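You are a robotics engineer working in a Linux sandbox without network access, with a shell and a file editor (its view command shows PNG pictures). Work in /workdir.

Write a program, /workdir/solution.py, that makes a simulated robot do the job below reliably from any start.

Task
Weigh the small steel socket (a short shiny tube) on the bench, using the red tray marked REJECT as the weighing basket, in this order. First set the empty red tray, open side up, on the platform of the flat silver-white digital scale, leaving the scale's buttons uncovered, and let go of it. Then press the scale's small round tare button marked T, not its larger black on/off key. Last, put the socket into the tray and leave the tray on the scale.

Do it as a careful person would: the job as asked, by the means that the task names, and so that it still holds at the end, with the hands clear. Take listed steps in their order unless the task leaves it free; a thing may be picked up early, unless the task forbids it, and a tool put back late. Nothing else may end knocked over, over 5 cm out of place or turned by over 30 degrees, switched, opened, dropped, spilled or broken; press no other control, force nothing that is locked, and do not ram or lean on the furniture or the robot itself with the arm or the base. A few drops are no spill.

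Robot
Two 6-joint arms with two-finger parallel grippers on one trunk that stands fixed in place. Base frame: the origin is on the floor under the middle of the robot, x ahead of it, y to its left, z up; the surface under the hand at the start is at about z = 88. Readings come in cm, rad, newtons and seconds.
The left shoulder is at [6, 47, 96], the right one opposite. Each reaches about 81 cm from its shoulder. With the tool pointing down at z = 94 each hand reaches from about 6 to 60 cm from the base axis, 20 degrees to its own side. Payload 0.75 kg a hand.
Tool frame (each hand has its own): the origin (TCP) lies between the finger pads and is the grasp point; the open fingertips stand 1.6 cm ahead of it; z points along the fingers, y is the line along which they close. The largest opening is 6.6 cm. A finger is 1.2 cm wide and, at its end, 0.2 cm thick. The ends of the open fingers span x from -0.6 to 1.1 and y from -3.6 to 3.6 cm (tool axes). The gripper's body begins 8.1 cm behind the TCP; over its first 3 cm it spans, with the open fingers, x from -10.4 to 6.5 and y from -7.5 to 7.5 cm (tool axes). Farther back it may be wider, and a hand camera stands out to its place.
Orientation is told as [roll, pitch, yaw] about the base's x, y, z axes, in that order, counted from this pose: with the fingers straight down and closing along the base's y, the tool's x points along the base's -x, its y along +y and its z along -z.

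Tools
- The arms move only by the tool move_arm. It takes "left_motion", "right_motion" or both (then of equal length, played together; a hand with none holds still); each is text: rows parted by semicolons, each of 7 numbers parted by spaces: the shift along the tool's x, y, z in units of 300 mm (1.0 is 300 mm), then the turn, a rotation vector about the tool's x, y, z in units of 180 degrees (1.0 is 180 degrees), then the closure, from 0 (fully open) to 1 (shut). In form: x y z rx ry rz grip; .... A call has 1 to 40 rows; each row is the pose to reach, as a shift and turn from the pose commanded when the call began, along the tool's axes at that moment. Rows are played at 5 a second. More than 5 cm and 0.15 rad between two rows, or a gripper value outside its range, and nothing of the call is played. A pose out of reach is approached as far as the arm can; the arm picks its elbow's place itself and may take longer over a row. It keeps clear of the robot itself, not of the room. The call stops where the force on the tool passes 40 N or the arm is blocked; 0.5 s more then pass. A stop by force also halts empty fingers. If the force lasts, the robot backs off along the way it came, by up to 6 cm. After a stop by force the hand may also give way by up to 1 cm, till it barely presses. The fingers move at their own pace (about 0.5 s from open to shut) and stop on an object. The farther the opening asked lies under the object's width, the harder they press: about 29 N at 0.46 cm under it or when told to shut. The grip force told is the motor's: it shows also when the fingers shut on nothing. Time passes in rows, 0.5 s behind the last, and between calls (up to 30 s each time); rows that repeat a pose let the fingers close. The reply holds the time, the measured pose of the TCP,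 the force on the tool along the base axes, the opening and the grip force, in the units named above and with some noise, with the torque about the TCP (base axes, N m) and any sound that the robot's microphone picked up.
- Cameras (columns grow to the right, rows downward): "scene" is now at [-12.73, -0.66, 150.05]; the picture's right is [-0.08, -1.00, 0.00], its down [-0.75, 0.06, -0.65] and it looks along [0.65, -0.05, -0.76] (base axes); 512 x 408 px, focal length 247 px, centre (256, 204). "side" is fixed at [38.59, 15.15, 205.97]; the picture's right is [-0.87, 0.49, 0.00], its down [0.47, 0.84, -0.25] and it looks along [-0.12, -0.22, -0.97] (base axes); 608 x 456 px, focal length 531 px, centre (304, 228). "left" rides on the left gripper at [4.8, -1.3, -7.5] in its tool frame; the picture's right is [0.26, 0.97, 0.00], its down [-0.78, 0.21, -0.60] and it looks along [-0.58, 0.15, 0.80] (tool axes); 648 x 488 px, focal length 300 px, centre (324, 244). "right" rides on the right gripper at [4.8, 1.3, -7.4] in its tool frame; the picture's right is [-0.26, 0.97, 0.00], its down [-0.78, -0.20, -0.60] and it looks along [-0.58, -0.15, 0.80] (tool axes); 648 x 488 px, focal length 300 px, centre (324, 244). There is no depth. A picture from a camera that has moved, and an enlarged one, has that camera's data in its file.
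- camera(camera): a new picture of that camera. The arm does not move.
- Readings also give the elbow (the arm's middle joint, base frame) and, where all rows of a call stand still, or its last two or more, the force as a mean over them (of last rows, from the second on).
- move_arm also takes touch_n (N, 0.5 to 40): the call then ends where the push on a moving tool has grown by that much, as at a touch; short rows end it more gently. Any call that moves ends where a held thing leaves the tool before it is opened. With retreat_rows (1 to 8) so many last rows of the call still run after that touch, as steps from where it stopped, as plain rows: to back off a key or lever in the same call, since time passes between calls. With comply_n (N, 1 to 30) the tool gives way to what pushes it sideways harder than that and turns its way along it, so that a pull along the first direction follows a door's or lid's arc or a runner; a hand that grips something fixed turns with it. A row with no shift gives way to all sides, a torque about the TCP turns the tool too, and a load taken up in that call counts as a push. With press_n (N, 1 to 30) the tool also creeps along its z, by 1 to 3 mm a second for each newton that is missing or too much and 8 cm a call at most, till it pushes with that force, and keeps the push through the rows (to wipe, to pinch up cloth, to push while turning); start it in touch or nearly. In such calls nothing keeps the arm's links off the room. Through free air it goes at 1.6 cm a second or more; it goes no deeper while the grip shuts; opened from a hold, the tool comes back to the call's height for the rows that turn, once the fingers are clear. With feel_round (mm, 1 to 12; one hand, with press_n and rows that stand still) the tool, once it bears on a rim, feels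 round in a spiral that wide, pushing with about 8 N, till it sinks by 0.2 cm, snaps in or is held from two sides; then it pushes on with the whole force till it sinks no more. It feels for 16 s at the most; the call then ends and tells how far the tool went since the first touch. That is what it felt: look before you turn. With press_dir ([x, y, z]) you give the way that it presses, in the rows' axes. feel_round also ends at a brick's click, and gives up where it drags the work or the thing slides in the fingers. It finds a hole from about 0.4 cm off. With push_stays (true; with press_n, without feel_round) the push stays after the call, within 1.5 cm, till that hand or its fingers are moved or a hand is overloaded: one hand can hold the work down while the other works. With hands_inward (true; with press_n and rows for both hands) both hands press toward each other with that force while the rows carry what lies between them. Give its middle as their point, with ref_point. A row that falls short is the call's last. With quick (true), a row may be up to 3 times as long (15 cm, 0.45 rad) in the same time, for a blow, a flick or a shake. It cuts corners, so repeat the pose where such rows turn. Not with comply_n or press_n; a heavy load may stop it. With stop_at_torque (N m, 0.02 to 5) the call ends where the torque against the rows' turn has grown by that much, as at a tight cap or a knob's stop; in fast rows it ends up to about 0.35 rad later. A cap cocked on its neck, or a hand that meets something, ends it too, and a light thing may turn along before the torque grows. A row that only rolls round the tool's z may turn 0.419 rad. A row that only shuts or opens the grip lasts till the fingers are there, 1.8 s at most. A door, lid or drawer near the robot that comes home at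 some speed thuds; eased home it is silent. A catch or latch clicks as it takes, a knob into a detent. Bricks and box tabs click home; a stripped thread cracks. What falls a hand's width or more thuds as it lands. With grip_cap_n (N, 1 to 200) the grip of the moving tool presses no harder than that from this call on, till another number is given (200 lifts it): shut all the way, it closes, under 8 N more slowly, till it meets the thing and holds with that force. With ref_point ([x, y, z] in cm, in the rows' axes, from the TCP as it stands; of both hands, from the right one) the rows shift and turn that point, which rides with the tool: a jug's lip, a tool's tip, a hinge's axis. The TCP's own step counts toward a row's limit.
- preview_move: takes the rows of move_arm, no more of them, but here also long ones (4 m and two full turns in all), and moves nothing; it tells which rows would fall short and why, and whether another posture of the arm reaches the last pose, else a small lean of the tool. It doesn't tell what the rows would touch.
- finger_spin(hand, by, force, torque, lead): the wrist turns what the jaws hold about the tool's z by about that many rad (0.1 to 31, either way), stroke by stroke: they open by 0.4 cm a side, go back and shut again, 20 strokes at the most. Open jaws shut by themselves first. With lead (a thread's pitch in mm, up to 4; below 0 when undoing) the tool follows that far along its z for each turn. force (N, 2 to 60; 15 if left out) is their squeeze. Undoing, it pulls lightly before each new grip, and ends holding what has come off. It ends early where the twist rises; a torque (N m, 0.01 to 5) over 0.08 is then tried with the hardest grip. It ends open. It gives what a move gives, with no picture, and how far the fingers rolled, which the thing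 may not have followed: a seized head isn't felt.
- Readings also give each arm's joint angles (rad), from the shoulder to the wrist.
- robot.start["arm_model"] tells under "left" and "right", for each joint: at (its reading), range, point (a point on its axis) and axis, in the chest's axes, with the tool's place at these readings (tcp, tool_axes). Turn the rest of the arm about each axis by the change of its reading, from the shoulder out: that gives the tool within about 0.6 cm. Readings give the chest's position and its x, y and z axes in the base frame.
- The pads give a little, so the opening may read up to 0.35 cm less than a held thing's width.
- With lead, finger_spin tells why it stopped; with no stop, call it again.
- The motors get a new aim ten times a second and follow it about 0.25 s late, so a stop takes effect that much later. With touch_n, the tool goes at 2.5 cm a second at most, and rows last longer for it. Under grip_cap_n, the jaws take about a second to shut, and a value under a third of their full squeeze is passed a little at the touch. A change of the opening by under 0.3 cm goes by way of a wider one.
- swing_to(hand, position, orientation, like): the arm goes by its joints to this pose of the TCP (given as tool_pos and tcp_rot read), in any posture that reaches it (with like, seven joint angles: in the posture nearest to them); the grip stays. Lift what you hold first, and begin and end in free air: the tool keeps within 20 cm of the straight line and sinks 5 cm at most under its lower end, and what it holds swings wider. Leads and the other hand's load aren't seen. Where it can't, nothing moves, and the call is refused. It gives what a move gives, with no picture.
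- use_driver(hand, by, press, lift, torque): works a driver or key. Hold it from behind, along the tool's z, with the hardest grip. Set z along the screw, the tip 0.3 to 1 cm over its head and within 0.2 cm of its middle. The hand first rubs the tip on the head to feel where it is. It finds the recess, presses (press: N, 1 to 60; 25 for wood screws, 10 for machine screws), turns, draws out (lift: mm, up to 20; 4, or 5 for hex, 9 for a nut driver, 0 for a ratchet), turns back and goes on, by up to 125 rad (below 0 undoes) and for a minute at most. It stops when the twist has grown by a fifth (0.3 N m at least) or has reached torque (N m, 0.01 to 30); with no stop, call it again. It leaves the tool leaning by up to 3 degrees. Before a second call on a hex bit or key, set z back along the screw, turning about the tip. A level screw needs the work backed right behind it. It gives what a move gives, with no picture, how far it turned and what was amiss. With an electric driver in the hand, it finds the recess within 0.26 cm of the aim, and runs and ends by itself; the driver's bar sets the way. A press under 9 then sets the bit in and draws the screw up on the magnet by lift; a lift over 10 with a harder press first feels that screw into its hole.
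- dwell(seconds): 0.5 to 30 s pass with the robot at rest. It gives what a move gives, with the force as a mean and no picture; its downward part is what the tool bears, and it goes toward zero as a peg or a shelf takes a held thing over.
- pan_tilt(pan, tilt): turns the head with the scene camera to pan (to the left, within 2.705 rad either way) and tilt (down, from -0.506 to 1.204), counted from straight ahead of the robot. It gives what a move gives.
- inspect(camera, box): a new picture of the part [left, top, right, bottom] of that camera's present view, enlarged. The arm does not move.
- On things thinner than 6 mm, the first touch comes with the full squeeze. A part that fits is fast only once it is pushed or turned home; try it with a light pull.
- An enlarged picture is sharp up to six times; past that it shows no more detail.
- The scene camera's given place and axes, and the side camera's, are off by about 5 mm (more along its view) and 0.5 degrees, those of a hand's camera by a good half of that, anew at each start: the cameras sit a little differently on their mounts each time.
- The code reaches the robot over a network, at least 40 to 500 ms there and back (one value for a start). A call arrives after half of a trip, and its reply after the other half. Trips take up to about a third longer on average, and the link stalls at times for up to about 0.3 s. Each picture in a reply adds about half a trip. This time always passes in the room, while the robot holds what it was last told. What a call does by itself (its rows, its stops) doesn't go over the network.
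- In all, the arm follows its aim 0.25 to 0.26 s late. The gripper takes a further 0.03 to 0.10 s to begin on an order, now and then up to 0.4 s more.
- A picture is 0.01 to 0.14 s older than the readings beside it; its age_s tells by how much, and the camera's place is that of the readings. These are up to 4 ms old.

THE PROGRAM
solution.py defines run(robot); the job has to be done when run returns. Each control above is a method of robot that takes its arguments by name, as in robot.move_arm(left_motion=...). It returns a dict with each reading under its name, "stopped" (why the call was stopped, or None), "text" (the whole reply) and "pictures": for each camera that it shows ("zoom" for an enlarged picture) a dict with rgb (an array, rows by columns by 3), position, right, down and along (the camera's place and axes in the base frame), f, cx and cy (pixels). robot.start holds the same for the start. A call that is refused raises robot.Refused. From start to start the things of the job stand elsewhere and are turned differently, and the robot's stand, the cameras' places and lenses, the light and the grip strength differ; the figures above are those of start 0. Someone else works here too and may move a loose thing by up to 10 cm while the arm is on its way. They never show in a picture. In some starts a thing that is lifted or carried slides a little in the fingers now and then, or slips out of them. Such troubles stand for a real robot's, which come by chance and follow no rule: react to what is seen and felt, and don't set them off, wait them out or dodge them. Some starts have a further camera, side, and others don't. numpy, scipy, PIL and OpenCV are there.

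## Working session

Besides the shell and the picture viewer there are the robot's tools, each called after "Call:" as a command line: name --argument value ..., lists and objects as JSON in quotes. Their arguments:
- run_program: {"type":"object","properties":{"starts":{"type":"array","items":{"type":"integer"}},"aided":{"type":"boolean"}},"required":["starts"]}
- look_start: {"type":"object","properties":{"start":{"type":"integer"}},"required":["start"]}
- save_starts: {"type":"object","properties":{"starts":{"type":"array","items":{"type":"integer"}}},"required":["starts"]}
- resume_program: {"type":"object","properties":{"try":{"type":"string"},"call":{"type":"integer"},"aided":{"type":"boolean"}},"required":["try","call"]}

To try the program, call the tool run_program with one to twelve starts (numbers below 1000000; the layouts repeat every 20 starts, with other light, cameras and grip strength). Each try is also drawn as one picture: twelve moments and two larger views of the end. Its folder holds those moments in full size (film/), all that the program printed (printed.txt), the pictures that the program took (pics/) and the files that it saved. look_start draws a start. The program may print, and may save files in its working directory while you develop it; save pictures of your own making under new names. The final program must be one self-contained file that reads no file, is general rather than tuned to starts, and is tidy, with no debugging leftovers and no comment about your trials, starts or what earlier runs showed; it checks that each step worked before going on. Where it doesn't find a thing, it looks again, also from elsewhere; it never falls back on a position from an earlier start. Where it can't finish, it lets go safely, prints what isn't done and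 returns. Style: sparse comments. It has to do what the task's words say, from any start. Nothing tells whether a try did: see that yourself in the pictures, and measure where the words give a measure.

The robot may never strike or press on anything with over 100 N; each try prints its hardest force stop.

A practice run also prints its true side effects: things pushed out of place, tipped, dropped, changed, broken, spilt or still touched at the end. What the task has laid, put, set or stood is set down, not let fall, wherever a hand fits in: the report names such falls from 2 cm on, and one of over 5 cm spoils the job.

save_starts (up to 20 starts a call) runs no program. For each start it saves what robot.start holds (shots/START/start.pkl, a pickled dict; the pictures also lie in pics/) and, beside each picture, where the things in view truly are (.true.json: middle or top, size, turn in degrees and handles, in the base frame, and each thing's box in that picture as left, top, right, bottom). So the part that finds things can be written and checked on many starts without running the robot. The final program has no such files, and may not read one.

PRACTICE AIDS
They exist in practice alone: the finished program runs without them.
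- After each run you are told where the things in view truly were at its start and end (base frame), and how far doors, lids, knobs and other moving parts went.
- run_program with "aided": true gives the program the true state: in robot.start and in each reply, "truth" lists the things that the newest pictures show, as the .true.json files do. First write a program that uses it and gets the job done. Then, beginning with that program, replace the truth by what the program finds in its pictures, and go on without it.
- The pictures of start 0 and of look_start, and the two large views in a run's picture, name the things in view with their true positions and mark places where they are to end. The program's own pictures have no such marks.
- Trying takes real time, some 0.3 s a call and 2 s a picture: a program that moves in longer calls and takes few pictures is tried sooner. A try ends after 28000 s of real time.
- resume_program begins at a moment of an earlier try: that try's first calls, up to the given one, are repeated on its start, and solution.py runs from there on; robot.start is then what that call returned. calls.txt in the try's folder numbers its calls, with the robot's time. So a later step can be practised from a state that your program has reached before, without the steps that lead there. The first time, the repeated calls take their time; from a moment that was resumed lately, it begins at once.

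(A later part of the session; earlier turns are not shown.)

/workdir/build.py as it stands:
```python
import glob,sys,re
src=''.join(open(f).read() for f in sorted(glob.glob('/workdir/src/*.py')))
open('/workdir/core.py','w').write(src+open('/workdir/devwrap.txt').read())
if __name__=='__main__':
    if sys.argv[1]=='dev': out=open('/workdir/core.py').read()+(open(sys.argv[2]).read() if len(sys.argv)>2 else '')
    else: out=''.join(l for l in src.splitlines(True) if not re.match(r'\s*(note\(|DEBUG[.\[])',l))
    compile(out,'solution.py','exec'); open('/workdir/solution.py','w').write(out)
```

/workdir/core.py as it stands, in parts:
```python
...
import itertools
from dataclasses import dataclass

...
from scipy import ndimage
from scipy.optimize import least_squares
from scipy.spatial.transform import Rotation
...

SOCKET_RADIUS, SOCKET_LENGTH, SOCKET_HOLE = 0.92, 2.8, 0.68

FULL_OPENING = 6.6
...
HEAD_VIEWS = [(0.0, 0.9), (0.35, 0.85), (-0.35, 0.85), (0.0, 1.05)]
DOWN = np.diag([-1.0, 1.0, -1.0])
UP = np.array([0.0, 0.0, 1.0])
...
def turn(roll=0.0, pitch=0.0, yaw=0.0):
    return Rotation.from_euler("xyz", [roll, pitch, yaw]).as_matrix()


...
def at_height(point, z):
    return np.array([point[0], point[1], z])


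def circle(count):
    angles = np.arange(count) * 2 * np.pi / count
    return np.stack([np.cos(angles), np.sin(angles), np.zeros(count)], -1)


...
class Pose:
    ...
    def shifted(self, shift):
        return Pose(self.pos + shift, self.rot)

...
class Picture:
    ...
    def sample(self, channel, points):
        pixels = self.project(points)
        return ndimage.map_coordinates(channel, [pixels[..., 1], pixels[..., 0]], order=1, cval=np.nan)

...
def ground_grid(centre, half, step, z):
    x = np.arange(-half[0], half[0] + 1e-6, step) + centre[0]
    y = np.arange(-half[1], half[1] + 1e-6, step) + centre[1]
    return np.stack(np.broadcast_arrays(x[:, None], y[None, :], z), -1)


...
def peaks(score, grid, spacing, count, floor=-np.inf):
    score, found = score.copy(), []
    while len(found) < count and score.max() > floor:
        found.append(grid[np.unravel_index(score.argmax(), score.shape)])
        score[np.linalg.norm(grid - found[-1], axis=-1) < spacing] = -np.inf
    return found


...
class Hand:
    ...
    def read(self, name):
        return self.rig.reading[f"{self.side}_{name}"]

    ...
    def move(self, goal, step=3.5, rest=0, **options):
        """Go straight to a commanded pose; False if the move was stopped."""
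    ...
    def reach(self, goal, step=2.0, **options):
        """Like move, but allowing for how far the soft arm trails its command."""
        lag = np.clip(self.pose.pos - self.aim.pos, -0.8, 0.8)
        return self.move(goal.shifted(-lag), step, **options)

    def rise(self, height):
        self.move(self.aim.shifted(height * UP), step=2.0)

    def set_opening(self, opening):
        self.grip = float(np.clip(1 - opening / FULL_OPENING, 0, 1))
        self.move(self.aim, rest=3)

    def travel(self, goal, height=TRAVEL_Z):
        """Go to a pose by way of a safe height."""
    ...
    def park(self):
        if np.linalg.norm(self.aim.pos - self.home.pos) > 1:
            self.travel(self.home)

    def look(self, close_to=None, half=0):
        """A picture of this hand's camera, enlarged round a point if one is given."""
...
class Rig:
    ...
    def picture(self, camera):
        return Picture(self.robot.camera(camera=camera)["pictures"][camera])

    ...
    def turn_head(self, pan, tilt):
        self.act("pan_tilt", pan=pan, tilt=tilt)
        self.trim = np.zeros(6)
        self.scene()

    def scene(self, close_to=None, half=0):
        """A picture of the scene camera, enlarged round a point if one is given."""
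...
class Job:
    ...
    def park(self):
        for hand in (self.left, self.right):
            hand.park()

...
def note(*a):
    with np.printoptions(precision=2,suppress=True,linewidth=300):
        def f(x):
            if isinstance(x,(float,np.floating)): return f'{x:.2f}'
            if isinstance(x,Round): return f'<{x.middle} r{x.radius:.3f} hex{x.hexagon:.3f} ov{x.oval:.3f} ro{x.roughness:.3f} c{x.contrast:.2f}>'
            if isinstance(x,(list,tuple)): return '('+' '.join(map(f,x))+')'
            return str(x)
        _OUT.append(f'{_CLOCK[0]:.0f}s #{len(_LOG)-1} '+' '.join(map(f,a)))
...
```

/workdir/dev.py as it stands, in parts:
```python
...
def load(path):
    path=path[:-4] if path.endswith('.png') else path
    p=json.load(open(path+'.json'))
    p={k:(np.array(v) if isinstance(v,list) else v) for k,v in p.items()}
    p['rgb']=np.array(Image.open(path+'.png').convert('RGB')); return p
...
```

```bash
cd /workdir && cat > src/d2_socket.py <<'EOF'


# ---- Seeing the socket. It mirrors what is round it, so it is known by its edges alone. ----

@dataclass
class Socket:
    """Its middle is that of its top while it stands and that of its axis when it lies."""
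    middle: np.ndarray
    lying: bool
    yaw: float
    size: float = 1.0
    score: float = 0.0

    def edges(self, eye):
        """Short pieces of the edges that show from a place, as seen on the level of the middle."""
        rot = turn(yaw=self.yaw)
        ring = circle(36)
        if self.lying:
            sight = (eye - self.middle) @ rot
            ring = ring[:, [2, 0, 1]] * SOCKET_RADIUS
            end = np.array([np.copysign(SOCKET_LENGTH / 2, sight[0]), 0, 0])
            side = np.cross(end, sight) * SOCKET_RADIUS / np.linalg.norm(np.cross(end, sight))
            far = np.roll(ring, 9 - np.argmax(ring @ sight), 0)[:19] - end
            lines = [np.r_[ring, ring[:1]][::2] + end, far[::2]]
            lines += [np.linspace(-end, end, 15) + sign * side for sign in (-1, 1)]
        else:
            corners = circle(6) * SOCKET_FLATS / np.sqrt(3)
            lines = [np.r_[ring, ring[:1]] * (SOCKET_RADIUS - 0.02)]
            lines += [np.linspace(corners[k - 1], corners[k], 9)[1:-1] for k in range(6)]
        pieces = np.vstack([np.stack([line[:-1], line[1:]], 1) for line in lines])
        rays = self.middle + self.size * pieces @ rot.T - eye
        return eye + rays * (self.middle[2] - eye[2]) / rays[..., 2:]

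    def ranged(self, picture):
        """The same socket at the distance that its size tells, which a tilted camera does not spoil."""
        eye = picture.camera.pos
        return replace(self, middle=eye + (self.middle - eye) / self.size, size=1.0)


def edge_field(picture, grid):
    """Each edge's direction as a doubled angle, scaled so that faint and strong edges count alike."""
    view = np.log(picture.sample(picture.gray, grid) + 10)
    slope = ndimage.gaussian_filter(view, 0.9, order=(1, 0)) + 1j * ndimage.gaussian_filter(view, 0.9, order=(0, 1))
    seen = np.isfinite(slope)
    slope = np.where(seen, slope, 0)
    grain = 2.5 * np.median(np.abs(slope[seen])) + 0.003 if seen.any() else 1.0
    field = -slope ** 2 / (2 * ndimage.gaussian_filter(np.abs(slope) ** 2, 1.5) + grain ** 2)
    return field.astype(np.complex64)


def find_sockets(picture, near, half, lying=False, sizes=(1.0,), count=4):
    """The best matches of a standing or lying socket round a point at the height of its middle."""
    step, eye = 0.05, picture.camera.pos
    grid = ground_grid(near, (half + 2, half + 2), step, near[2])
    field = edge_field(picture, grid)

    def marks(socket):
        pieces = socket.edges(eye)
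        along = (pieces[:, 1] - pieces[:, 0]) @ [1, 1j, 0]
        return (pieces.mean(1) - grid[0, 0])[:, :2] / step, np.conj(along / np.abs(along)) ** 2

    def match(socket):
        cells, weights = marks(socket)
        return float(np.mean(ndimage.map_coordinates(field, cells.T, order=1) * weights).real)

    yaws = np.radians(np.arange(0, 180, 10) if lying else np.arange(0, 60, 15))
    shapes = [Socket(near, lying, yaw, size) for yaw in yaws for size in sizes]
    soft, scores = ndimage.gaussian_filter(field, 2 if lying else 0.8), []
    for shape in shapes:
        cells, weights = marks(shape)
        cells = np.round(cells - (near - grid[0, 0])[:2] / step).astype(int)
        kernel = np.zeros(2 * np.abs(cells).max(0) + 1, np.complex64)
        np.add.at(kernel, tuple((cells + np.abs(cells).max(0)).T), weights)
        scores.append(cv2.filter2D(soft.real, -1, kernel.real) - cv2.filter2D(soft.imag, -1, kernel.imag))
    scores = np.array(scores)

    found = []
    within = np.abs(grid - near).max(-1) <= half
    for middle in peaks(np.where(within, scores.max(0), 0), grid, 1.2, count, 0):
        row, col = np.round((middle - grid[0, 0])[:2] / step).astype(int)
        shape = shapes[scores[:, row, col].argmax()]

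        def changed(c):
            return Socket(middle + [c[0], c[1], 0], lying, shape.yaw + c[2], shape.size + 0.5 * c[3])

        start = np.r_[np.zeros((1, 4)), 0.06 * np.eye(4)]
        fit = minimize(lambda c: -match(changed(c)), start[0], method="Nelder-Mead",
                       options={"initial_simplex": start, "xatol": 0.004, "fatol": 0.002})
        found.append(replace(changed(fit.x), score=-fit.fun))
    return sorted(found, key=lambda socket: -socket.score)
EOF
python3 - <<'EOF'
s=open('/workdir/src/a_base.py').read()
s=s.replace("from dataclasses import dataclass","from dataclasses import dataclass, replace").replace("import least_squares","import least_squares, minimize")
s=s.replace("SOCKET_RADIUS, SOCKET_LENGTH, SOCKET_HOLE = 0.92, 2.8, 0.68","SOCKET_RADIUS, SOCKET_LENGTH, SOCKET_FLATS = 0.92, 2.8, 1.32\nSOCKET_HOLE = 0.68")
open('/workdir/src/a_base.py','w').write(s)
s=open('/workdir/devwrap.txt').read()
s=s.replace("            if isinstance(x,(list,tuple))","            if isinstance(x,Socket): return f'<{\"L\" if x.lying else \"S\"} {x.middle} y{np.degrees(x.yaw):.0f} z{x.size:.3f} s{x.score:.2f}>'\n            if isinstance(x,(list,tuple))")
open('/workdir/devwrap.txt','w').write(s)
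EOF
mv src/d_round.py src/d1_round.py
cat > t5.py <<'EOF'
import build,pickle,numpy as np,time
from core import *
import core
SZ=1.07**np.arange(-3,4)
for r in ('005_start2','005_start11','005_start13'):
    L=pickle.load(open(f'runs/{r}/log.pkl','rb'))
    for e in L:
        if e[0] in('socket','bench','s_high','s_mid','s_low','end'):
            p=Picture(e[1]); near=np.array(e[2]['socket']['centre'])+[0,0,1.4]
            t=time.time(); hand=e[0].startswith('s_')
            f=find_sockets(p,near,5 if hand else 12,sizes=SZ if hand else (1.,))
            core.note(r,e[0],near,f[:3],time.time()-t)
L=pickle.load(open('runs/006_start2/log.pkl','rb'))
for i in (37,38):
    core.note(find_sockets(Picture(L[i][1]),np.array([39.37,-47.99,90.8]),6,sizes=SZ))
print('\n'.join(core._OUT))
EOF
python3 t5.py
```

```text
0s #-1 005_start2 bench [ 38.8 -48.4  90.8] (<S [ 38.18 -47.02  90.8 ] y37 z0.925 s0.48> <S [ 35.63 -44.76  90.8 ] y49 z1.044 s0.27> <S [ 36.97 -45.96  90.8 ] y36 z1.032 s0.18>) 0.26
0s #-1 005_start2 bench [ 38.8 -48.4  90.8] (<S [ 38.05 -46.92  90.8 ] y44 z1.027 s0.39> <S [ 36.34 -45.31  90.8 ] y49 z0.986 s0.25> <S [ 35.32 -44.42  90.8 ] y15 z1.071 s0.17>) 0.23
0s #-1 005_start2 socket [ 38.8 -48.4  90.8] (<S [ 38.15 -46.99  90.8 ] y38 z0.964 s0.62> <S [ 36.48 -45.51  90.8 ] y43 z1.031 s0.27> <S [ 35.63 -44.57  90.8 ] y46 z0.979 s0.24>) 0.21
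0s #-1 005_start2 s_high [ 38.8 -48.4  90.8] (<S [ 38.86 -47.32  90.8 ] y37 z0.977 s0.80> <S [ 37.25 -47.38  90.8 ] y30 z1.065 s0.23> <S [ 38.03 -46.49  90.8 ] y22 z0.772 s0.16>) 0.32
0s #-1 005_start2 s_mid [ 38.8 -48.4  90.8] (<S [ 38.7  -47.83  90.8 ] y31 z0.957 s0.81> <S [ 37.36 -47.44  90.8 ] y9 z0.833 s0.28> <S [ 39.5 -52.4  90.8] y52 z0.945 s0.25>) 0.31
0s #-1 005_start2 s_low [ 38.8 -48.4  90.8] (<S [ 38.49 -48.25  90.8 ] y28 z0.934 s0.83> <S [ 36.98 -47.65  90.8 ] y15 z0.861 s0.28> <S [ 36.7  -45.61  90.8 ] y-2 z0.798 s0.26>) 0.31
0s #-1 005_start2 end [ 40.2 -18.2  93. ] (<S [ 39.36 -17.04  93.  ] y40 z0.969 s0.66> <S [ 49.56 -28.99  93.  ] y35 z0.954 s0.28> <S [ 36.35 -16.23  93.  ] y51 z1.065 s0.26>) 0.22
0s #-1 005_start11 bench [ 38.3 -32.5  90.8] (<S [ 26.19 -24.48  90.8 ] y17 z1.006 s0.59> <S [ 38.76 -32.22  90.8 ] y30 z0.967 s0.51> <S [ 37.24 -31.45  90.8 ] y16 z1.046 s0.21>) 0.21
0s #-1 005_start11 bench [ 38.3 -32.5  90.8] (<S [ 38.71 -32.21  90.8 ] y33 z0.928 s0.47> <S [ 26.21 -24.46  90.8 ] y19 z1.021 s0.40> <S [ 35.8  -30.69  90.8 ] y19 z1.008 s0.25>) 0.21
0s #-1 005_start11 socket [ 38.3 -32.5  90.8] (<S [ 38.76 -32.23  90.8 ] y31 z0.979 s0.64> <S [ 36.28 -30.69  90.8 ] y25 z1.034 s0.27> <S [ 37.26 -31.28  90.8 ] y40 z1.023 s0.22>) 0.21
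0s #-1 005_start11 s_high [ 38.3 -32.5  90.8] (<S [ 37.81 -32.31  90.8 ] y27 z1.014 s0.67> <S [ 35.65 -27.89  90.8 ] y-0 z1.089 s0.24> <S [ 38.7  -28.12  90.8 ] y30 z0.978 s0.20>) 0.30
0s #-1 005_start11 s_mid [ 38.3 -32.5  90.8] (<S [ 38.06 -32.45  90.8 ] y26 z1.037 s0.86> <S [ 42.51 -33.55  90.8 ] y-1 z0.928 s0.25> <S [ 37.8  -28.09  90.8 ] y17 z1.066 s0.19>) 0.30
0s #-1 005_start11 s_low [ 38.3 -32.5  90.8] (<S [ 38.36 -32.5   90.8 ] y28 z1.073 s0.90> <S [ 37.14 -33.47  90.8 ] y-0 z0.902 s0.29> <S [ 36.61 -31.93  90.8 ] y15 z1.197 s0.22>) 0.31
0s #-1 005_start11 end [ 39.3 -17.7  93. ] (<S [ 39.8  -17.14  93.  ] y31 z0.993 s0.67> <S [ 28.18 -16.21  93.  ] y32 z1.017 s0.35> <S [ 28.53 -10.61  93.  ] y3 z1.012 s0.28>) 0.22
0s #-1 005_start13 bench [ 50.1 -32.2  90.8] (<S [ 50.48 -32.14  90.8 ] y47 z0.940 s0.49> <S [ 56.43 -20.84  90.8 ] y17 z0.988 s0.27> <S [ 47.69 -30.72  90.8 ] y16 z0.988 s0.26>) 0.26
0s #-1 005_start13 bench [ 50.1 -32.2  90.8] (<S [ 50.46 -32.12  90.8 ] y49 z0.925 s0.43> <S [ 47.72 -30.74  90.8 ] y44 z0.982 s0.33> <S [ 60.97 -43.49  90.8 ] y30 z1.034 s0.25>) 0.24
0s #-1 005_start13 socket [ 50.1 -32.2  90.8] (<S [ 50.48 -32.15  90.8 ] y47 z0.960 s0.61> <S [ 47.55 -30.68  90.8 ] y27 z1.038 s0.34> <S [ 53.14 -28.8   90.8 ] y14 z1.024 s0.23>) 0.20
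0s #-1 005_start13 s_high [ 50.1 -32.2  90.8] (<S [ 49.47 -32.41  90.8 ] y48 z0.943 s0.71> <S [ 48.14 -31.98  90.8 ] y10 z0.846 s0.32> <S [ 52.29 -29.3   90.8 ] y7 z0.809 s0.29>) 0.31
0s #-1 005_start13 s_mid [ 50.1 -32.2  90.8] (<S [ 49.87 -32.67  90.8 ] y45 z0.925 s0.77> <S [ 48.4 -32.2  90.8] y33 z0.783 s0.29> <S [ 55.1  -33.81  90.8 ] y2 z1.144 s0.26>) 0.30
0s #-1 005_start13 s_low [ 50.1 -32.2  90.8] (<S [ 50.11 -32.87  90.8 ] y45 z0.885 s0.72> <S [ 53.97 -33.94  90.8 ] y-0 z0.890 s0.27> <S [ 48.68 -32.37  90.8 ] y30 z0.884 s0.26>) 0.31
0s #-1 005_start13 end [ 39.3 -11.8  93. ] (<S [ 40.06 -11.76  93.  ] y-10 z0.967 s0.70> <S [ 37.63 -11.23  93.  ] y48 z0.954 s0.35> <S [ 29.12 -13.91  93.  ] y30 z1.020 s0.31>) 0.23
0s #-1 (<S [ 39.17 -47.42  90.8 ] y30 z0.982 s0.68> <S [ 37.79 -47.41  90.8 ] y18 z0.815 s0.27> <S [ 42.66 -43.17  90.8 ] y29 z0.819 s0.18> <S [ 36.79 -48.02  90.8 ] y-3 z0.798 s0.15>)
0s #-1 (<S [ 39.17 -47.42  90.8 ] y31 z0.976 s0.63> <S [ 37.9  -47.43  90.8 ] y31 z0.941 s0.28> <S [ 36.77 -47.8   90.8 ] y-0 z0.865 s0.14> <S [ 36.96 -46.5   90.8 ] y24 z0.798 s0.13>)
```

```bash
cd /workdir && cat > x_lie.py <<'EOF'

def _truth(rec): 
    t=rec.known['socket']; return np.array(t['centre']),t['tilt'],t['yaw']
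def _run(rec):
    job=Job(rec); rig=job.rig; hand=job.right
    job.park(); rig.turn_head(*HEAD_VIEWS[0]); hand.look()
    c,tilt,yaw=_truth(rec); top=c+1.4*UP
    rig.scene(top,12)
    SZ=1.07**np.arange(-3,4)
    rot=turn(pitch=-0.2,yaw=0.3)@DOWN
    def grasp(top,above=0.): return Pose(top-rot@[0.25,0,0.6]+(above-1.0)*UP,rot)
    hand.grip=1-4.6/FULL_OPENING
    hand.travel(grasp(top,9))
    for half,above in((5,4.5),(3,1.5),(2.5,0),(2.5,0)):
        p=hand.look(top,half+1); f=find_sockets(p,top,half,sizes=SZ); note('sight',f[:2],f[0].ranged(p))
        top=f[0].ranged(p).middle
        hand.reach(grasp(top,above),rest=2)
    hand.set_opening(0)
    hand.rise(6)
    dest=np.array([40.,-50.,0])
    hand.move(Pose(at_height(dest,hand.aim.pos[2]),turn(pitch=-0.2,roll=0.5,yaw=float(np.round(c[0]*7))%1.5-0.3)@DOWN),step=2)
    hand.move(hand.aim.shifted(-3*UP))
    hand.set_opening(6.6); hand.rise(8); hand.park()
    rec.dwell(seconds=3)
    rig.scene()
    c,tilt,yaw=_truth(rec); note('truth',rec.known['socket'])
    rig.scene(c+[3,-4,0],12); rig.scene(c,6)
    for yaw in(0.3,1.4):
        rot=turn(pitch=-0.2,yaw=yaw)@DOWN
        for above in(12,7,3.5):
            try: hand.travel(grasp(c,above))
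            except Failure: continue
            hand.look(c,6 if above>8 else 4)
    hand.park(); note('truth',rec.known['socket'])
EOF
python3 build.py dev x_lie.py
```

```text
(no output)
```

Call:
run_program --starts '[0,3,5,7,12,14,18,19]' --aided true

```text
start 0: the program ran to its end; ended at 58 s after 53 calls; force stops 0; side effects: none; picture: runs/007_start0/film.png
truly, at the start (base frame, cm): parts tray middle [35.5, 21.1, 90.5], turned 3.0 degrees; parts scale pan top [34.5, -17.5, 89.8], turned -90.0 degrees; parts scale tare button middle [21.6, -25.3, 89.9], slid to -0.0 (shut 0.0, open 0.2); socket middle [42.2, -51.7, 89.4], turned -105.0 degrees; tester power switch middle [47.4, 39.2, 90.8], turned to 40.0 degrees (shut -40.0, open 40.0); parts scale middle [32.7, -17.5, 88.9], turned -90.0 degrees; scale power key middle [21.6, -9.7, 90.1], slid to -0.0 (shut 0.0, open 0.3); leak test button middle [52.2, 23.0, 94.4], slid to -0.0 (shut 0.0, open 0.3); tester reset button middle [52.2, 18.0, 94.4], slid to -0.0 (shut 0.0, open 0.3); calibration pallet middle [62.8, -32.5, 95.3], turned -90.0 degrees; leak tester lid middle [70.9, 27.0, 98.9], turned to -0.0 degrees (shut 0.0, open 100.0); lid latch middle [60.0, 13.8, 101.2], turned to 0.0 degrees (shut 0.0, open 95.0)
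truly, at the end (base frame, cm): parts tray middle [35.5, 21.1, 90.5], turned 3.0 degrees; parts scale pan top [34.5, -17.5, 89.8], turned -90.0 degrees; parts scale tare button middle [21.6, -25.3, 89.9], slid to -0.0 (shut 0.0, open 0.2); socket middle [38.0, -47.9, 88.8], turned 75.0 degrees; tester power switch middle [47.4, 39.2, 90.8], turned to 40.0 degrees (shut -40.0, open 40.0); cast housing middle [62.8, -65.0, 94.7], turned -90.0 degrees; parts scale middle [32.7, -17.5, 88.9], turned -90.0 degrees; leak test button middle [52.2, 23.0, 94.4], slid to -0.0 (shut 0.0, open 0.3)
truly, parts that move: parts scale tare button slides from 0 (shut) to 2 (open) mm: -0 at the start, -0 to -0 on the way, -0 at the end; tester power switch turns from -40 (shut) to 40 (open) degrees: 40 at the start, 40 to 40 on the way, 40 at the end; scale power key slides from 0 (shut) to 3 (open) mm: -0 at the start, -0 to -0 on the way, -0 at the end; leak test button slides from 0 (shut) to 3 (open) mm: -0 at the start, -0 to -0 on the way, -0 at the end; tester reset button slides from 0 (shut) to 3 (open) mm: -0 at the start, -0 to -0 on the way, -0 at the end; leak tester lid turns from 0 (shut) to 100 (open) degrees: -0 at the start, -0 to -0 on the way, -0 at the end; lid latch turns from 0 (shut) to 95 (open) degrees: 0 at the start, 0 to 0 on the way, 0 at the end; probe plunger slides from 0 (shut) to 60 (open) mm: -0 at the start, -0 to -0 on the way, -0 at the end

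start 3: the program ran to its end; ended at 64 s after 53 calls; force stops 0; side effects: none; picture: runs/007_start3/film.png
truly, at the start (base frame, cm): parts tray middle [39.2, 15.1, 90.5], turned 174.0 degrees; parts scale pan top [39.5, -12.5, 89.8], turned -90.0 degrees; parts scale tare button middle [26.6, -20.3, 89.9], slid to -0.0 (shut 0.0, open 0.2); socket middle [41.8, -39.8, 89.4], turned 131.0 degrees; scale power key middle [26.6, -4.7, 90.1], slid to -0.0 (shut 0.0, open 0.3); parts scale middle [37.7, -12.5, 88.9], turned -90.0 degrees; tester reset button middle [57.2, 23.0, 94.4], slid to -0.0 (shut 0.0, open 0.3); lid latch middle [65.0, 18.8, 101.2], turned to 0.0 degrees (shut 0.0, open 95.0); leak test button middle [57.2, 28.0, 94.4], slid to -0.0 (shut 0.0, open 0.3); calibration pallet middle [67.8, -27.5, 95.3], turned -90.0 degrees
truly, at the end (base frame, cm): parts tray middle [39.2, 15.1, 90.5], turned 174.0 degrees; parts scale pan top [39.5, -12.5, 89.8], turned -90.0 degrees; parts scale tare button middle [26.6, -20.3, 89.9], slid to -0.0 (shut 0.0, open 0.2); socket middle [44.5, -47.7, 89.4], turned 121.0 degrees; tester power switch middle [52.4, 44.2, 90.8], turned to 40.0 degrees (shut -40.0, open 40.0); leak test button middle [57.2, 28.0, 94.4], slid to -0.0 (shut 0.0, open 0.3)
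truly, parts that move: parts scale tare button slides from 0 (shut) to 2 (open) mm: -0 at the start, -0 to -0 on the way, -0 at the end; scale power key slides from 0 (shut) to 3 (open) mm: -0 at the start, -0 to -0 on the way, -0 at the end; tester reset button slides from 0 (shut) to 3 (open) mm: -0 at the start, -0 to -0 on the way, -0 at the end; lid latch turns from 0 (shut) to 95 (open) degrees: 0 at the start, 0 to 0 on the way, 0 at the end; leak test button slides from 0 (shut) to 3 (open) mm: -0 at the start, -0 to -0 on the way, -0 at the end; tester power switch turns from -40 (shut) to 40 (open) degrees: 40 at the start, 40 to 40 on the way, 40 at the end; probe plunger slides from 0 (shut) to 60 (open) mm: -0 at the start, -0 to -0 on the way, -0 at the end; probe carriage slides from 0 (shut) to 90 (open) mm: 0 at the start, 0 to 0 on the way, 0 at the end

start 5: the program ran to its end; ended at 55 s after 53 calls; force stops 2, the hardest at 60 N; side effects: none; picture: runs/007_start5/film.png
truly, at the start (base frame, cm): parts tray middle [37.3, 16.5, 90.5], turned 86.0 degrees; parts scale pan top [39.5, -12.5, 89.8], turned -90.0 degrees; parts scale tare button middle [26.6, -20.3, 89.9], slid to -0.0 (shut 0.0, open 0.2); socket middle [43.1, -37.2, 89.4], turned 28.0 degrees; tester power switch middle [52.4, 44.2, 90.8], turned to 40.0 degrees (shut -40.0, open 40.0); parts scale middle [37.7, -12.5, 88.9], turned -90.0 degrees; scale power key middle [26.6, -4.7, 90.1], slid to -0.0 (shut 0.0, open 0.3); leak test button middle [57.2, 28.0, 94.4], slid to -0.0 (shut 0.0, open 0.3); tester reset button middle [57.2, 23.0, 94.4], slid to -0.0 (shut 0.0, open 0.3); lid latch middle [65.0, 18.8, 101.2], turned to 0.0 degrees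 (shut 0.0, open 95.0); leak tester lid middle [75.9, 32.0, 98.9], turned to -0.0 degrees (shut 0.0, open 100.0)
truly, at the end (base frame, cm): parts tray middle [37.3, 16.5, 90.5], turned 86.0 degrees; parts scale pan top [39.5, -12.5, 89.8], turned -90.0 degrees; parts scale tare button middle [26.6, -20.3, 89.9], slid to -0.0 (shut 0.0, open 0.2); socket middle [45.6, -44.8, 89.4], turned 33.0 degrees; tester power switch middle [52.4, 44.2, 90.8], turned to 40.0 degrees (shut -40.0, open 40.0); leak test button middle [57.2, 28.0, 94.4], slid to -0.0 (shut 0.0, open 0.3)
truly, parts that move: parts scale tare button slides from 0 (shut) to 2 (open) mm: -0 at the start, -0 to -0 on the way, -0 at the end; tester power switch turns from -40 (shut) to 40 (open) degrees: 40 at the start, 40 to 40 on the way, 40 at the end; scale power key slides from 0 (shut) to 3 (open) mm: -0 at the start, -0 to -0 on the way, -0 at the end; leak test button slides from 0 (shut) to 3 (open) mm: -0 at the start, -0 to -0 on the way, -0 at the end; tester reset button slides from 0 (shut) to 3 (open) mm: -0 at the start, -0 to -0 on the way, -0 at the end; lid latch turns from 0 (shut) to 95 (open) degrees: 0 at the start, 0 to 0 on the way, 0 at the end; leak tester lid turns from 0 (shut) to 100 (open) degrees: -0 at the start, -0 to -0 on the way, -0 at the end; probe plunger slides from 0 (shut) to 60 (open) mm: -0 at the start, -0 to -0 on the way, -0 at the end

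start 7: the program ran to its end; ended at 67 s after 53 calls; force stops 0; side effects: none; picture: runs/007_start7/film.png
truly, at the start (base frame, cm): parts tray middle [33.6, 23.0, 90.5], turned 13.0 degrees; parts scale pan top [34.5, -12.5, 89.8], turned -90.0 degrees; parts scale tare button middle [21.6, -20.3, 89.9], slid to -0.0 (shut 0.0, open 0.2); socket middle [47.8, -41.5, 89.4], turned 124.0 degrees; parts scale middle [32.7, -12.5, 88.9], turned -90.0 degrees; scale power key middle [21.6, -4.7, 90.1], slid to -0.0 (shut 0.0, open 0.3); tester reset button middle [52.2, 23.0, 94.4], slid to -0.0 (shut 0.0, open 0.3); lid latch middle [60.0, 18.8, 101.2], turned to 0.0 degrees (shut 0.0, open 95.0); leak test button middle [52.2, 28.0, 94.4], slid to -0.0 (shut 0.0, open 0.3); calibration pallet middle [62.8, -27.5, 95.3], turned -90.0 degrees
truly, at the end (base frame, cm): parts tray middle [33.6, 23.0, 90.5], turned 13.0 degrees; parts scale pan top [34.5, -12.5, 89.8], turned -90.0 degrees; parts scale tare button middle [21.6, -20.3, 89.9], slid to -0.0 (shut 0.0, open 0.2); socket middle [43.5, -42.7, 88.8], turned 113.0 degrees; tester power switch middle [47.4, 44.2, 90.8], turned to 40.0 degrees (shut -40.0, open 40.0); cast housing middle [62.8, -60.0, 94.7], turned -90.0 degrees; leak test button middle [52.2, 28.0, 94.4], slid to -0.0 (shut 0.0, open 0.3); setting block middle [53.0, -78.5, 89.0], turned -94.0 degrees
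truly, parts that move: parts scale tare button slides from 0 (shut) to 2 (open) mm: -0 at the start, -0 to -0 on the way, -0 at the end; scale power key slides from 0 (shut) to 3 (open) mm: -0 at the start, -0 to -0 on the way, -0 at the end; tester reset button slides from 0 (shut) to 3 (open) mm: -0 at the start, -0 to -0 on the way, -0 at the end; lid latch turns from 0 (shut) to 95 (open) degrees: 0 at the start, 0 to 0 on the way, 0 at the end; leak test button slides from 0 (shut) to 3 (open) mm: -0 at the start, -0 to -0 on the way, -0 at the end; tester power switch turns from -40 (shut) to 40 (open) degrees: 40 at the start, 40 to 40 on the way, 40 at the end; probe plunger slides from 0 (shut) to 60 (open) mm: -0 at the start, -0 to -0 on the way, -0 at the end; probe carriage slides from 0 (shut) to 90 (open) mm: 0 at the start, 0 to 0 on the way, 0 at the end

start 12: the program ran to its end; ended at 61 s after 53 calls; force stops 0; side effects: none; picture: runs/007_start12/film.png
truly, at the start (base frame, cm): parts tray middle [33.8, 20.2, 90.5], turned 109.0 degrees; parts scale pan top [34.5, -12.5, 89.8], turned -90.0 degrees; parts scale tare button middle [21.6, -20.3, 89.9], slid to -0.0 (shut 0.0, open 0.2); socket middle [32.4, -44.6, 89.4], turned -118.0 degrees; parts scale middle [32.7, -12.5, 88.9], turned -90.0 degrees; scale power key middle [21.6, -4.7, 90.1], slid to -0.0 (shut 0.0, open 0.3); tester reset button middle [52.2, 23.0, 94.4], slid to -0.0 (shut 0.0, open 0.3); lid latch middle [60.0, 18.8, 101.2], turned to 0.0 degrees (shut 0.0, open 95.0); leak test button middle [52.2, 28.0, 94.4], slid to -0.0 (shut 0.0, open 0.3); calibration pallet middle [62.8, -27.5, 95.3], turned -90.0 degrees
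truly, at the end (base frame, cm): parts tray middle [33.8, 20.2, 90.5], turned 109.0 degrees; parts scale pan top [34.5, -12.5, 89.8], turned -90.0 degrees; parts scale tare button middle [21.6, -20.3, 89.9], slid to -0.0 (shut 0.0, open 0.2); socket middle [40.5, -46.1, 88.8], turned 168.0 degrees; tester power switch middle [47.4, 44.2, 90.8], turned to 40.0 degrees (shut -40.0, open 40.0); cast housing middle [62.8, -60.0, 94.7], turned -90.0 degrees; leak test button middle [52.2, 28.0, 94.4], slid to -0.0 (shut 0.0, open 0.3); setting block middle [53.0, -78.5, 89.0], turned -94.0 degrees
truly, parts that move: parts scale tare button slides from 0 (shut) to 2 (open) mm: -0 at the start, -0 to -0 on the way, -0 at the end; scale power key slides from 0 (shut) to 3 (open) mm: -0 at the start, -0 to -0 on the way, -0 at the end; tester reset button slides from 0 (shut) to 3 (open) mm: -0 at the start, -0 to -0 on the way, -0 at the end; lid latch turns from 0 (shut) to 95 (open) degrees: 0 at the start, 0 to 0 on the way, 0 at the end; leak test button slides from 0 (shut) to 3 (open) mm: -0 at the start, -0 to -0 on the way, -0 at the end; tester power switch turns from -40 (shut) to 40 (open) degrees: 40 at the start, 40 to 40 on the way, 40 at the end; probe plunger slides from 0 (shut) to 60 (open) mm: -0 at the start, -0 to -0 on the way, -0 at the end; probe carriage slides from 0 (shut) to 90 (open) mm: 0 at the start, 0 to 0 on the way, 0 at the end

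start 14: the program ran to its end; ended at 59 s after 53 calls; force stops 3, the hardest at 42 N; side effects: none; picture: runs/007_start14/film.png
truly, at the start (base frame, cm): parts tray middle [36.8, 22.8, 90.5], turned 2.0 degrees; parts scale pan top [39.5, -12.5, 89.8], turned -90.0 degrees; parts scale tare button middle [26.6, -20.3, 89.9], slid to -0.0 (shut 0.0, open 0.2); socket middle [45.7, -35.2, 89.4], turned -134.0 degrees; scale power key middle [26.6, -4.7, 90.1], slid to -0.0 (shut 0.0, open 0.3); parts scale middle [37.7, -12.5, 88.9], turned -90.0 degrees; tester reset button middle [57.2, 23.0, 94.4], slid to -0.0 (shut 0.0, open 0.3); leak test button middle [57.2, 28.0, 94.4], slid to -0.0 (shut 0.0, open 0.3); lid latch middle [65.0, 18.8, 101.2], turned to 0.0 degrees (shut 0.0, open 95.0)
truly, at the end (base frame, cm): parts tray middle [36.8, 22.8, 90.5], turned 2.0 degrees; parts scale pan top [39.5, -12.5, 89.8], turned -90.0 degrees; parts scale tare button middle [26.6, -20.3, 89.9], slid to -0.0 (shut 0.0, open 0.2); socket middle [42.5, -48.9, 88.8], turned 68.0 degrees; tester power switch middle [52.4, 44.2, 90.8], turned to 40.0 degrees (shut -40.0, open 40.0)
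truly, parts that move: parts scale tare button slides from 0 (shut) to 2 (open) mm: -0 at the start, -0 to -0 on the way, -0 at the end; scale power key slides from 0 (shut) to 3 (open) mm: -0 at the start, -0 to -0 on the way, -0 at the end; tester reset button slides from 0 (shut) to 3 (open) mm: -0 at the start, -0 to -0 on the way, -0 at the end; leak test button slides from 0 (shut) to 3 (open) mm: -0 at the start, -0 to -0 on the way, -0 at the end; lid latch turns from 0 (shut) to 95 (open) degrees: 0 at the start, 0 to 0 on the way, 0 at the end; tester power switch turns from -40 (shut) to 40 (open) degrees: 40 at the start, 40 to 40 on the way, 40 at the end; probe plunger slides from 0 (shut) to 60 (open) mm: -0 at the start, -0 to -0 on the way, -0 at the end; probe carriage slides from 0 (shut) to 90 (open) mm: 0 at the start, 0 to 0 on the way, 0 at the end

start 18: the program ran to its end; ended at 77 s after 53 calls; force stops 0; side effects: none; picture: runs/007_start18/film.png
truly, at the start (base frame, cm): parts tray middle [38.6, 27.6, 90.5], turned -93.0 degrees; parts scale pan top [39.5, -7.5, 89.8], turned -90.0 degrees; parts scale tare button middle [26.6, -15.3, 89.9], slid to -0.0 (shut 0.0, open 0.2); socket middle [39.2, -44.5, 89.4], turned -70.0 degrees; scale power key middle [26.6, 0.3, 90.1], slid to -0.0 (shut 0.0, open 0.3); parts scale middle [37.7, -7.5, 88.9], turned -90.0 degrees; tester reset button middle [57.2, 28.0, 94.4], slid to -0.0 (shut 0.0, open 0.3); leak test button middle [57.2, 33.0, 94.4], slid to -0.0 (shut 0.0, open 0.3); lid latch middle [65.0, 23.8, 101.2], turned to 0.0 degrees (shut 0.0, open 95.0)
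truly, at the end (base frame, cm): parts tray middle [38.6, 27.6, 90.5], turned -93.0 degrees; parts scale pan top [39.5, -7.5, 89.8], turned -90.0 degrees; parts scale tare button middle [26.6, -15.3, 89.9], slid to -0.0 (shut 0.0, open 0.2); socket middle [37.6, -49.2, 88.8], turned -110.0 degrees; tester power switch middle [52.4, 49.2, 90.8], turned to 40.0 degrees (shut -40.0, open 40.0); leak test button middle [57.2, 33.0, 94.4], slid to -0.0 (shut 0.0, open 0.3); setting block middle [58.0, -73.5, 89.0], turned -94.0 degrees
truly, parts that move: parts scale tare button slides from 0 (shut) to 2 (open) mm: -0 at the start, -0 to -0 on the way, -0 at the end; scale power key slides from 0 (shut) to 3 (open) mm: -0 at the start, -0 to -0 on the way, -0 at the end; tester reset button slides from 0 (shut) to 3 (open) mm: -0 at the start, -0 to -0 on the way, -0 at the end; leak test button slides from 0 (shut) to 3 (open) mm: -0 at the start, -0 to -0 on the way, -0 at the end; lid latch turns from 0 (shut) to 95 (open) degrees: 0 at the start, 0 to 0 on the way, 0 at the end; tester power switch turns from -40 (shut) to 40 (open) degrees: 40 at the start, 40 to 40 on the way, 40 at the end; probe plunger slides from 0 (shut) to 60 (open) mm: -0 at the start, -0 to -0 on the way, -0 at the end

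start 19: the program ran to its end; ended at 54 s after 51 calls; force stops 2, the hardest at 40 N; side effects: socket is still touched; picture: runs/007_start19/film.png
truly, at the start (base frame, cm): parts tray middle [37.3, 22.9, 90.5], turned -3.0 degrees; parts scale pan top [39.5, -12.5, 89.8], turned -90.0 degrees; parts scale tare button middle [26.6, -20.3, 89.9], slid to -0.0 (shut 0.0, open 0.2); socket middle [37.4, -46.1, 89.4], turned -116.0 degrees; scale power key middle [26.6, -4.7, 90.1], slid to -0.0 (shut 0.0, open 0.3); parts scale middle [37.7, -12.5, 88.9], turned -90.0 degrees; tester reset button middle [57.2, 23.0, 94.4], slid to -0.0 (shut 0.0, open 0.3); lid latch middle [65.0, 18.8, 101.2], turned to 0.0 degrees (shut 0.0, open 95.0); leak test button middle [57.2, 28.0, 94.4], slid to -0.0 (shut 0.0, open 0.3); calibration pallet middle [67.8, -27.5, 95.3], turned -90.0 degrees
truly, at the end (base frame, cm): parts tray middle [37.3, 22.9, 90.5], turned -3.0 degrees; parts scale pan top [39.5, -12.5, 89.8], turned -90.0 degrees; parts scale tare button middle [26.6, -20.3, 89.9], slid to -0.0 (shut 0.0, open 0.2); socket middle [25.6, -57.7, 110.9], turned -161.0 degrees; tester power switch middle [52.4, 44.2, 90.8], turned to 40.0 degrees (shut -40.0, open 40.0)
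truly, parts that move: parts scale tare button slides from 0 (shut) to 2 (open) mm: -0 at the start, -0 to -0 on the way, -0 at the end; scale power key slides from 0 (shut) to 3 (open) mm: -0 at the start, -0 to -0 on the way, -0 at the end; tester reset button slides from 0 (shut) to 3 (open) mm: -0 at the start, -0 to -0 on the way, -0 at the end; lid latch turns from 0 (shut) to 95 (open) degrees: 0 at the start, 0 to 0 on the way, 0 at the end; leak test button slides from 0 (shut) to 3 (open) mm: -0 at the start, -0 to -0 on the way, -0 at the end; tester power switch turns from -40 (shut) to 40 (open) degrees: 40 at the start, 40 to 40 on the way, 40 at the end; probe plunger slides from 0 (shut) to 60 (open) mm: -0 at the start, -0 to -0 on the way, -0 at the end
```

```bash
cd /workdir && for s in 5 14 19; do echo == $s; cut -c1-250 runs/007_start$s/out.txt | sed -n '4,26p'; done
```

```text
== 5
9s #2 right to [ 43.22 -37.16 105.  ] lag [-0.47 -0.14 -0.01] F (-12.30 -3.90 -5.80) open 4.60 None None
10s #2 right to [ 43.22 -37.16  99.44] lag [-0.03 -0.02  0.59] F (2.60 0.70 6.80) open 4.60 None None
10s #4 sight (<S [ 42.66 -37.84  90.8 ] y27 z0.955 s0.80> <S [ 41.35 -38.08  90.8 ] y42 z0.748 s0.24>) <S [ 42.95 -37.84  90.08] y27 z1.000 s0.80>
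12s #4 right to [ 43.1  -37.78  93.62] lag [0.09 0.12 0.4 ] F (2.00 0.60 7.10) open 4.60 None None
12s #6 sight (<S [ 41.09 -38.18  90.08] y-1 z0.819 s0.12> <S [ 45.3  -34.86  90.08] y28 z1.035 s0.10>) <S [ 42.08 -38.12  87.81] y-1 z1.000 s0.12>
14s #6 right to [ 42.11 -38.21  88.55] lag [0.31 0.29 1.05] F (-0.40 0.90 22.80) open 4.56 None None
14s #8 sight (<S [ 40.57 -40.46  87.81] y30 z0.889 s0.16> <S [ 39.55 -35.76  87.81] y-0 z0.747 s0.16>) <S [ 41.17 -40.68  86.81] y30 z1.000 s0.16>
16s #8 right to [ 40.98 -40.93  85.65] lag [1.18 2.94 4.  ] F (-12.40 -3.00 -1.30) open 4.60 stopped in row 4 (right hand): the force on the tool passed its limit at 57 N (the readings are from after the None
16s #10 sight (<S [ 40.45 -41.31  86.81] y26 z0.782 s0.19> <S [ 43.02 -41.48  86.81] y15 z0.964 s0.13>) <S [ 41.9  -41.96  84.35] y26 z1.000 s0.19>
18s #10 right to [ 42.02 -41.93  83.99] lag [0.26 3.8  5.65] F (-6.20 0.00 -2.20) open 4.58 stopped in row 4 (right hand): the force on the tool passed its limit at 60 N (the readings are from after the None
20s #10 right to [ 42.28 -38.13  89.64] lag [ 0.01 -0.21  0.03] F (-8.80 -2.50 0.30) open 0.00 None None
21s #10 right to [ 42.28 -38.13  95.64] lag [-0.03  0.05 -1.13] F (-0.40 -1.50 -9.30) open 0.00 None None
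23s #10 right to [ 40.   -50.    95.64] lag [0.03 0.23 0.06] F (-11.70 6.20 -3.20) open 0.00 None None
24s #10 right to [ 40.   -50.    92.64] lag [0.38 0.   0.57] F (3.20 -1.00 6.10) open 0.00 None None
26s #10 right to [ 40.   -50.    92.64] lag [ 0.41 -0.04  0.34] F (3.80 -1.60 5.10) open 6.58 None None
28s #10 right to [ 40.   -50.   100.64] lag [ 0.1   0.14 -0.8 ] F (-1.00 1.50 -9.60) open 6.58 None None
29s #10 right to [ 40. -50. 105.] lag [ 0.18  0.12 -0.92] F (-1.30 0.80 -8.40) open 6.58 None None
31s #10 right to [ 26. -54. 113.] lag [ 0.39  0.15 -0.06] F (4.50 -2.80 -1.10) open 6.58 None None
35s #11 truth {'name': 'socket', 'centre': [45.6, -44.8, 89.4], 'size': [1.9, 1.8, 2.8], 'yaw': 33.0, 'tilt': 0, 'foot_top_z': [88.0, 90.8]}
38s #13 right to [ 45.72 -44.76 105.  ] lag [-0.28 -0.26  0.07] F (-14.50 -1.10 -6.10) open 6.58 None None
39s #13 right to [ 45.72 -44.76 101.04] lag [ 0.2  -0.17  0.65] F (2.50 0.30 6.20) open 6.58 None None
40s #15 right to [ 45.72 -44.76  96.04] lag [ 0.32 -0.22  0.62] F (2.80 -0.70 5.50) open 6.58 None None
41s #17 right to [ 45.72 -44.76  92.54] lag [ 0.36 -0.22  0.58] F (3.40 -0.50 6.70) open 6.58 None None
== 14
12s #2 right to [ 45.82 -35.16 105.  ] lag [-0.35 -0.22 -0.03] F (-11.80 -4.10 -4.00) open 4.61 None None
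13s #2 right to [ 45.82 -35.16  99.44] lag [-0.03 -0.04  0.54] F (0.30 0.60 5.80) open 4.61 None None
13s #4 sight (<S [ 45.62 -35.36  90.8 ] y43 z0.970 s0.68> <S [ 44.46 -35.49  90.8 ] y27 z0.903 s0.25>) <S [ 45.8  -35.35  90.33] y43 z1.000 s0.68>
15s #4 right to [ 45.95 -35.28  93.92] lag [-0.02  0.15  0.49] F (1.00 1.50 6.60) open 4.61 None None
15s #6 sight (<S [ 46.3  -38.13  90.33] y29 z0.740 s0.28> <S [ 47.49 -38.34  90.33] y49 z1.005 s0.25>) <S [ 48.57 -38.98  86.73] y29 z1.000 s0.28>
18s #6 right to [ 48.71 -39.09  87.37] lag [-0.61  1.45  2.44] F (-6.30 -0.40 1.00) open 4.75 stopped in row 8 (right hand): the force on the tool passed its limit at 42 N (the readings are from after the None
18s #8 sight (<S [ 50.98 -39.27  86.73] y26 z0.850 s0.31> <S [ 50.32 -40.58  86.73] y16 z0.847 s0.23>) <S [ 52.56 -39.45  85.11] y26 z1.000 s0.31>
20s #8 right to [ 52.68 -39.41  84.75] lag [-3.29  1.32  5.04] F (-0.70 -0.60 -1.20) open 4.64 stopped in row 4 (right hand): the force on the tool passed its limit at 40 N (the readings are from after the None
20s #10 sight (<S [ 54.37 -39.15  85.11] y-5 z0.898 s0.32> <S [ 53.22 -41.51  85.11] y13 z1.095 s0.25>) <S [ 55.64 -39.21  83.9 ] y-5 z1.000 s0.32>
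21s #10 right to [ 55.76 -39.18  83.54] lag [-5.55  1.04  6.24] F (8.60 1.00 2.50) open 4.64 stopped in row 4 (right hand): the force on the tool passed its limit at 40 N (the readings are from after the None
23s #10 right to [ 50.21 -38.14  89.78] lag [-0.01  0.01  0.05] F (7.80 1.00 2.80) open 1.48 None None
24s #10 right to [ 50.21 -38.14  95.78] lag [-0.38  0.   -1.37] F (0.90 1.20 -9.70) open 1.48 None None
27s #10 right to [ 40.   -50.    95.78] lag [ 0.01 -0.07 -0.3 ] F (11.40 -3.80 -0.90) open 1.48 None None
28s #10 right to [ 40.   -50.    92.78] lag [-0.1  -0.01  0.69] F (1.60 0.10 4.70) open 1.48 None None
30s #10 right to [ 40.   -50.    92.78] lag [-0.15  0.02  0.61] F (0.30 1.00 -0.60) open 6.59 None None
32s #10 right to [ 40.   -50.   100.78] lag [-0.23  0.02 -0.84] F (1.20 0.20 -9.00) open 6.59 None None
33s #10 right to [ 40. -50. 105.] lag [-0.12 -0.02 -0.92] F (1.00 0.20 -8.10) open 6.59 None None
35s #10 right to [ 26. -54. 113.] lag [ 0.   -0.22 -0.2 ] F (7.90 -3.60 2.30) open 6.59 None None
39s #11 truth {'name': 'socket', 'centre': [42.5, -48.9, 88.8], 'size': [1.9, 1.8, 2.8], 'yaw': 68.0, 'tilt': 90, 'foot_top_z': [87.5, 90.1]}
42s #13 right to [ 42.62 -48.86 105.  ] lag [-0.69 -0.21  0.17] F (-12.20 -0.10 -5.10) open 6.59 None None
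42s #13 right to [ 42.62 -48.86 100.44] lag [-0.3  -0.13  0.78] F (0.90 -0.70 6.10) open 6.59 None None
44s #15 right to [ 42.62 -48.86  95.44] lag [-0.15 -0.12  0.81] F (0.50 -0.60 6.00) open 6.59 None None
45s #17 right to [ 42.62 -48.86  91.94] lag [-0.09 -0.13  0.71] F (0.20 -1.40 6.60) open 6.59 None None
== 19
11s #2 right to [ 37.52 -46.06 105.  ] lag [-0.3  -0.38  0.47] F (0.40 -1.20 7.50) open 4.61 None None
12s #2 right to [ 37.52 -46.06  99.44] lag [-0.14  0.01  0.36] F (0.80 -0.10 6.30) open 4.61 None None
12s #4 sight (<S [ 37.12 -45.57  90.8 ] y0 z0.956 s0.85> <S [ 35.62 -45.62  90.8 ] y31 z0.970 s0.27>) <S [ 37.4  -45.53  90.1 ] y0 z1.000 s0.85>
14s #4 right to [ 37.67 -45.5   93.88] lag [-0.18 -0.15  0.38] F (1.50 -0.70 7.20) open 4.61 None None
14s #6 sight (<S [ 40.34 -42.53  90.1 ] y29 z1.081 s0.12> <S [ 39.99 -47.8   90.1 ] y17 z0.821 s0.11>) <S [ 39.64 -42.8   90.9 ] y29 z1.000 s0.12>
16s #6 right to [ 39.94 -42.62  91.66] lag [-0.42 -0.01  0.01] F (-9.20 -1.60 1.00) open 4.61 None None
16s #8 sight (<S [ 39.89 -44.99  90.9 ] y30 z0.803 s0.20> <S [ 40.7 -40.3  90.9] y31 z1.231 s0.14>) <S [ 41.53 -45.44  89.11] y30 z1.000 s0.20>
18s #8 right to [ 42.07 -45.39  88.73] lag [-0.78  0.87  1.01] F (2.70 -0.40 2.50) open 4.66 stopped in row 5 (right hand): the force on the tool passed its limit at 40 N (the readings are from after the None
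18s #10 sight (<S [ 42.54 -47.85  89.11] y14 z0.819 s0.21> <S [ 41.66 -46.94  89.11] y26 z0.872 s0.20>) <S [ 44.23 -48.43  87.54] y14 z1.000 s0.21>
20s #10 right to [ 44.35 -48.39  87.17] lag [-2.38  3.11  2.59] F (1.00 -1.80 -0.20) open 5.07 stopped in row 3 (right hand): the force on the tool passed its limit at 40 N (the readings are from after the None
21s #10 right to [ 41.97 -45.28  89.76] lag [-0.03  0.11 -0.02] F (4.30 -0.20 2.00) open 0.00 None None
23s #10 right to [ 41.97 -45.28  95.76] lag [-0.14  0.13 -0.97] F (1.60 -0.10 -9.40) open 0.00 None None
26s #10 right to [ 40.   -50.    95.76] lag [-0.2   0.2   0.11] F (-11.80 4.70 -2.80) open 0.00 None None
26s #10 right to [ 40.   -50.    92.76] lag [0.07 0.08 0.55] F (2.80 -0.50 6.00) open 0.00 None None
28s #10 right to [ 40.   -50.    92.76] lag [0.09 0.04 0.54] F (2.80 -2.30 7.90) open 6.58 None None
30s #10 right to [ 40.   -50.   100.76] lag [ 0.    0.07 -1.1 ] F (0.30 0.20 -8.80) open 6.60 None None
31s #10 right to [ 40. -50. 105.] lag [ 0.02 -0.06 -1.2 ] F (1.30 0.50 -7.80) open 6.60 None None
34s #10 right to [ 26. -54. 113.] lag [ 0.21 -0.07 -0.12] F (7.50 -4.20 1.50) open 6.60 None None
38s #11 truth {'name': 'socket', 'centre': [25.7, -57.6, 110.9], 'size': [1.9, 1.8, 2.8], 'yaw': -162.0, 'tilt': 13, 'foot_top_z': [109.2, 112.5]}
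40s #13 right to [ 25.82 -57.56 122.54] lag [-0.25  0.   -0.24] F (-3.40 4.70 -13.40) open 6.60 None None
42s #15 right to [ 25.82 -57.56 117.54] lag [ 0.14 -0.19 -0.06] F (6.70 -5.60 9.30) open 6.60 None None
43s #17 right to [ 25.82 -57.56 114.04] lag [ 0.11 -0.14 -0.09] F (6.40 -4.70 8.10) open 6.60 None None
47s #19 right to [ 25.72 -57.48 122.54] lag [-0.22  0.02 -0.16] F (-6.50 5.30 -14.00) open 6.60 None None
```

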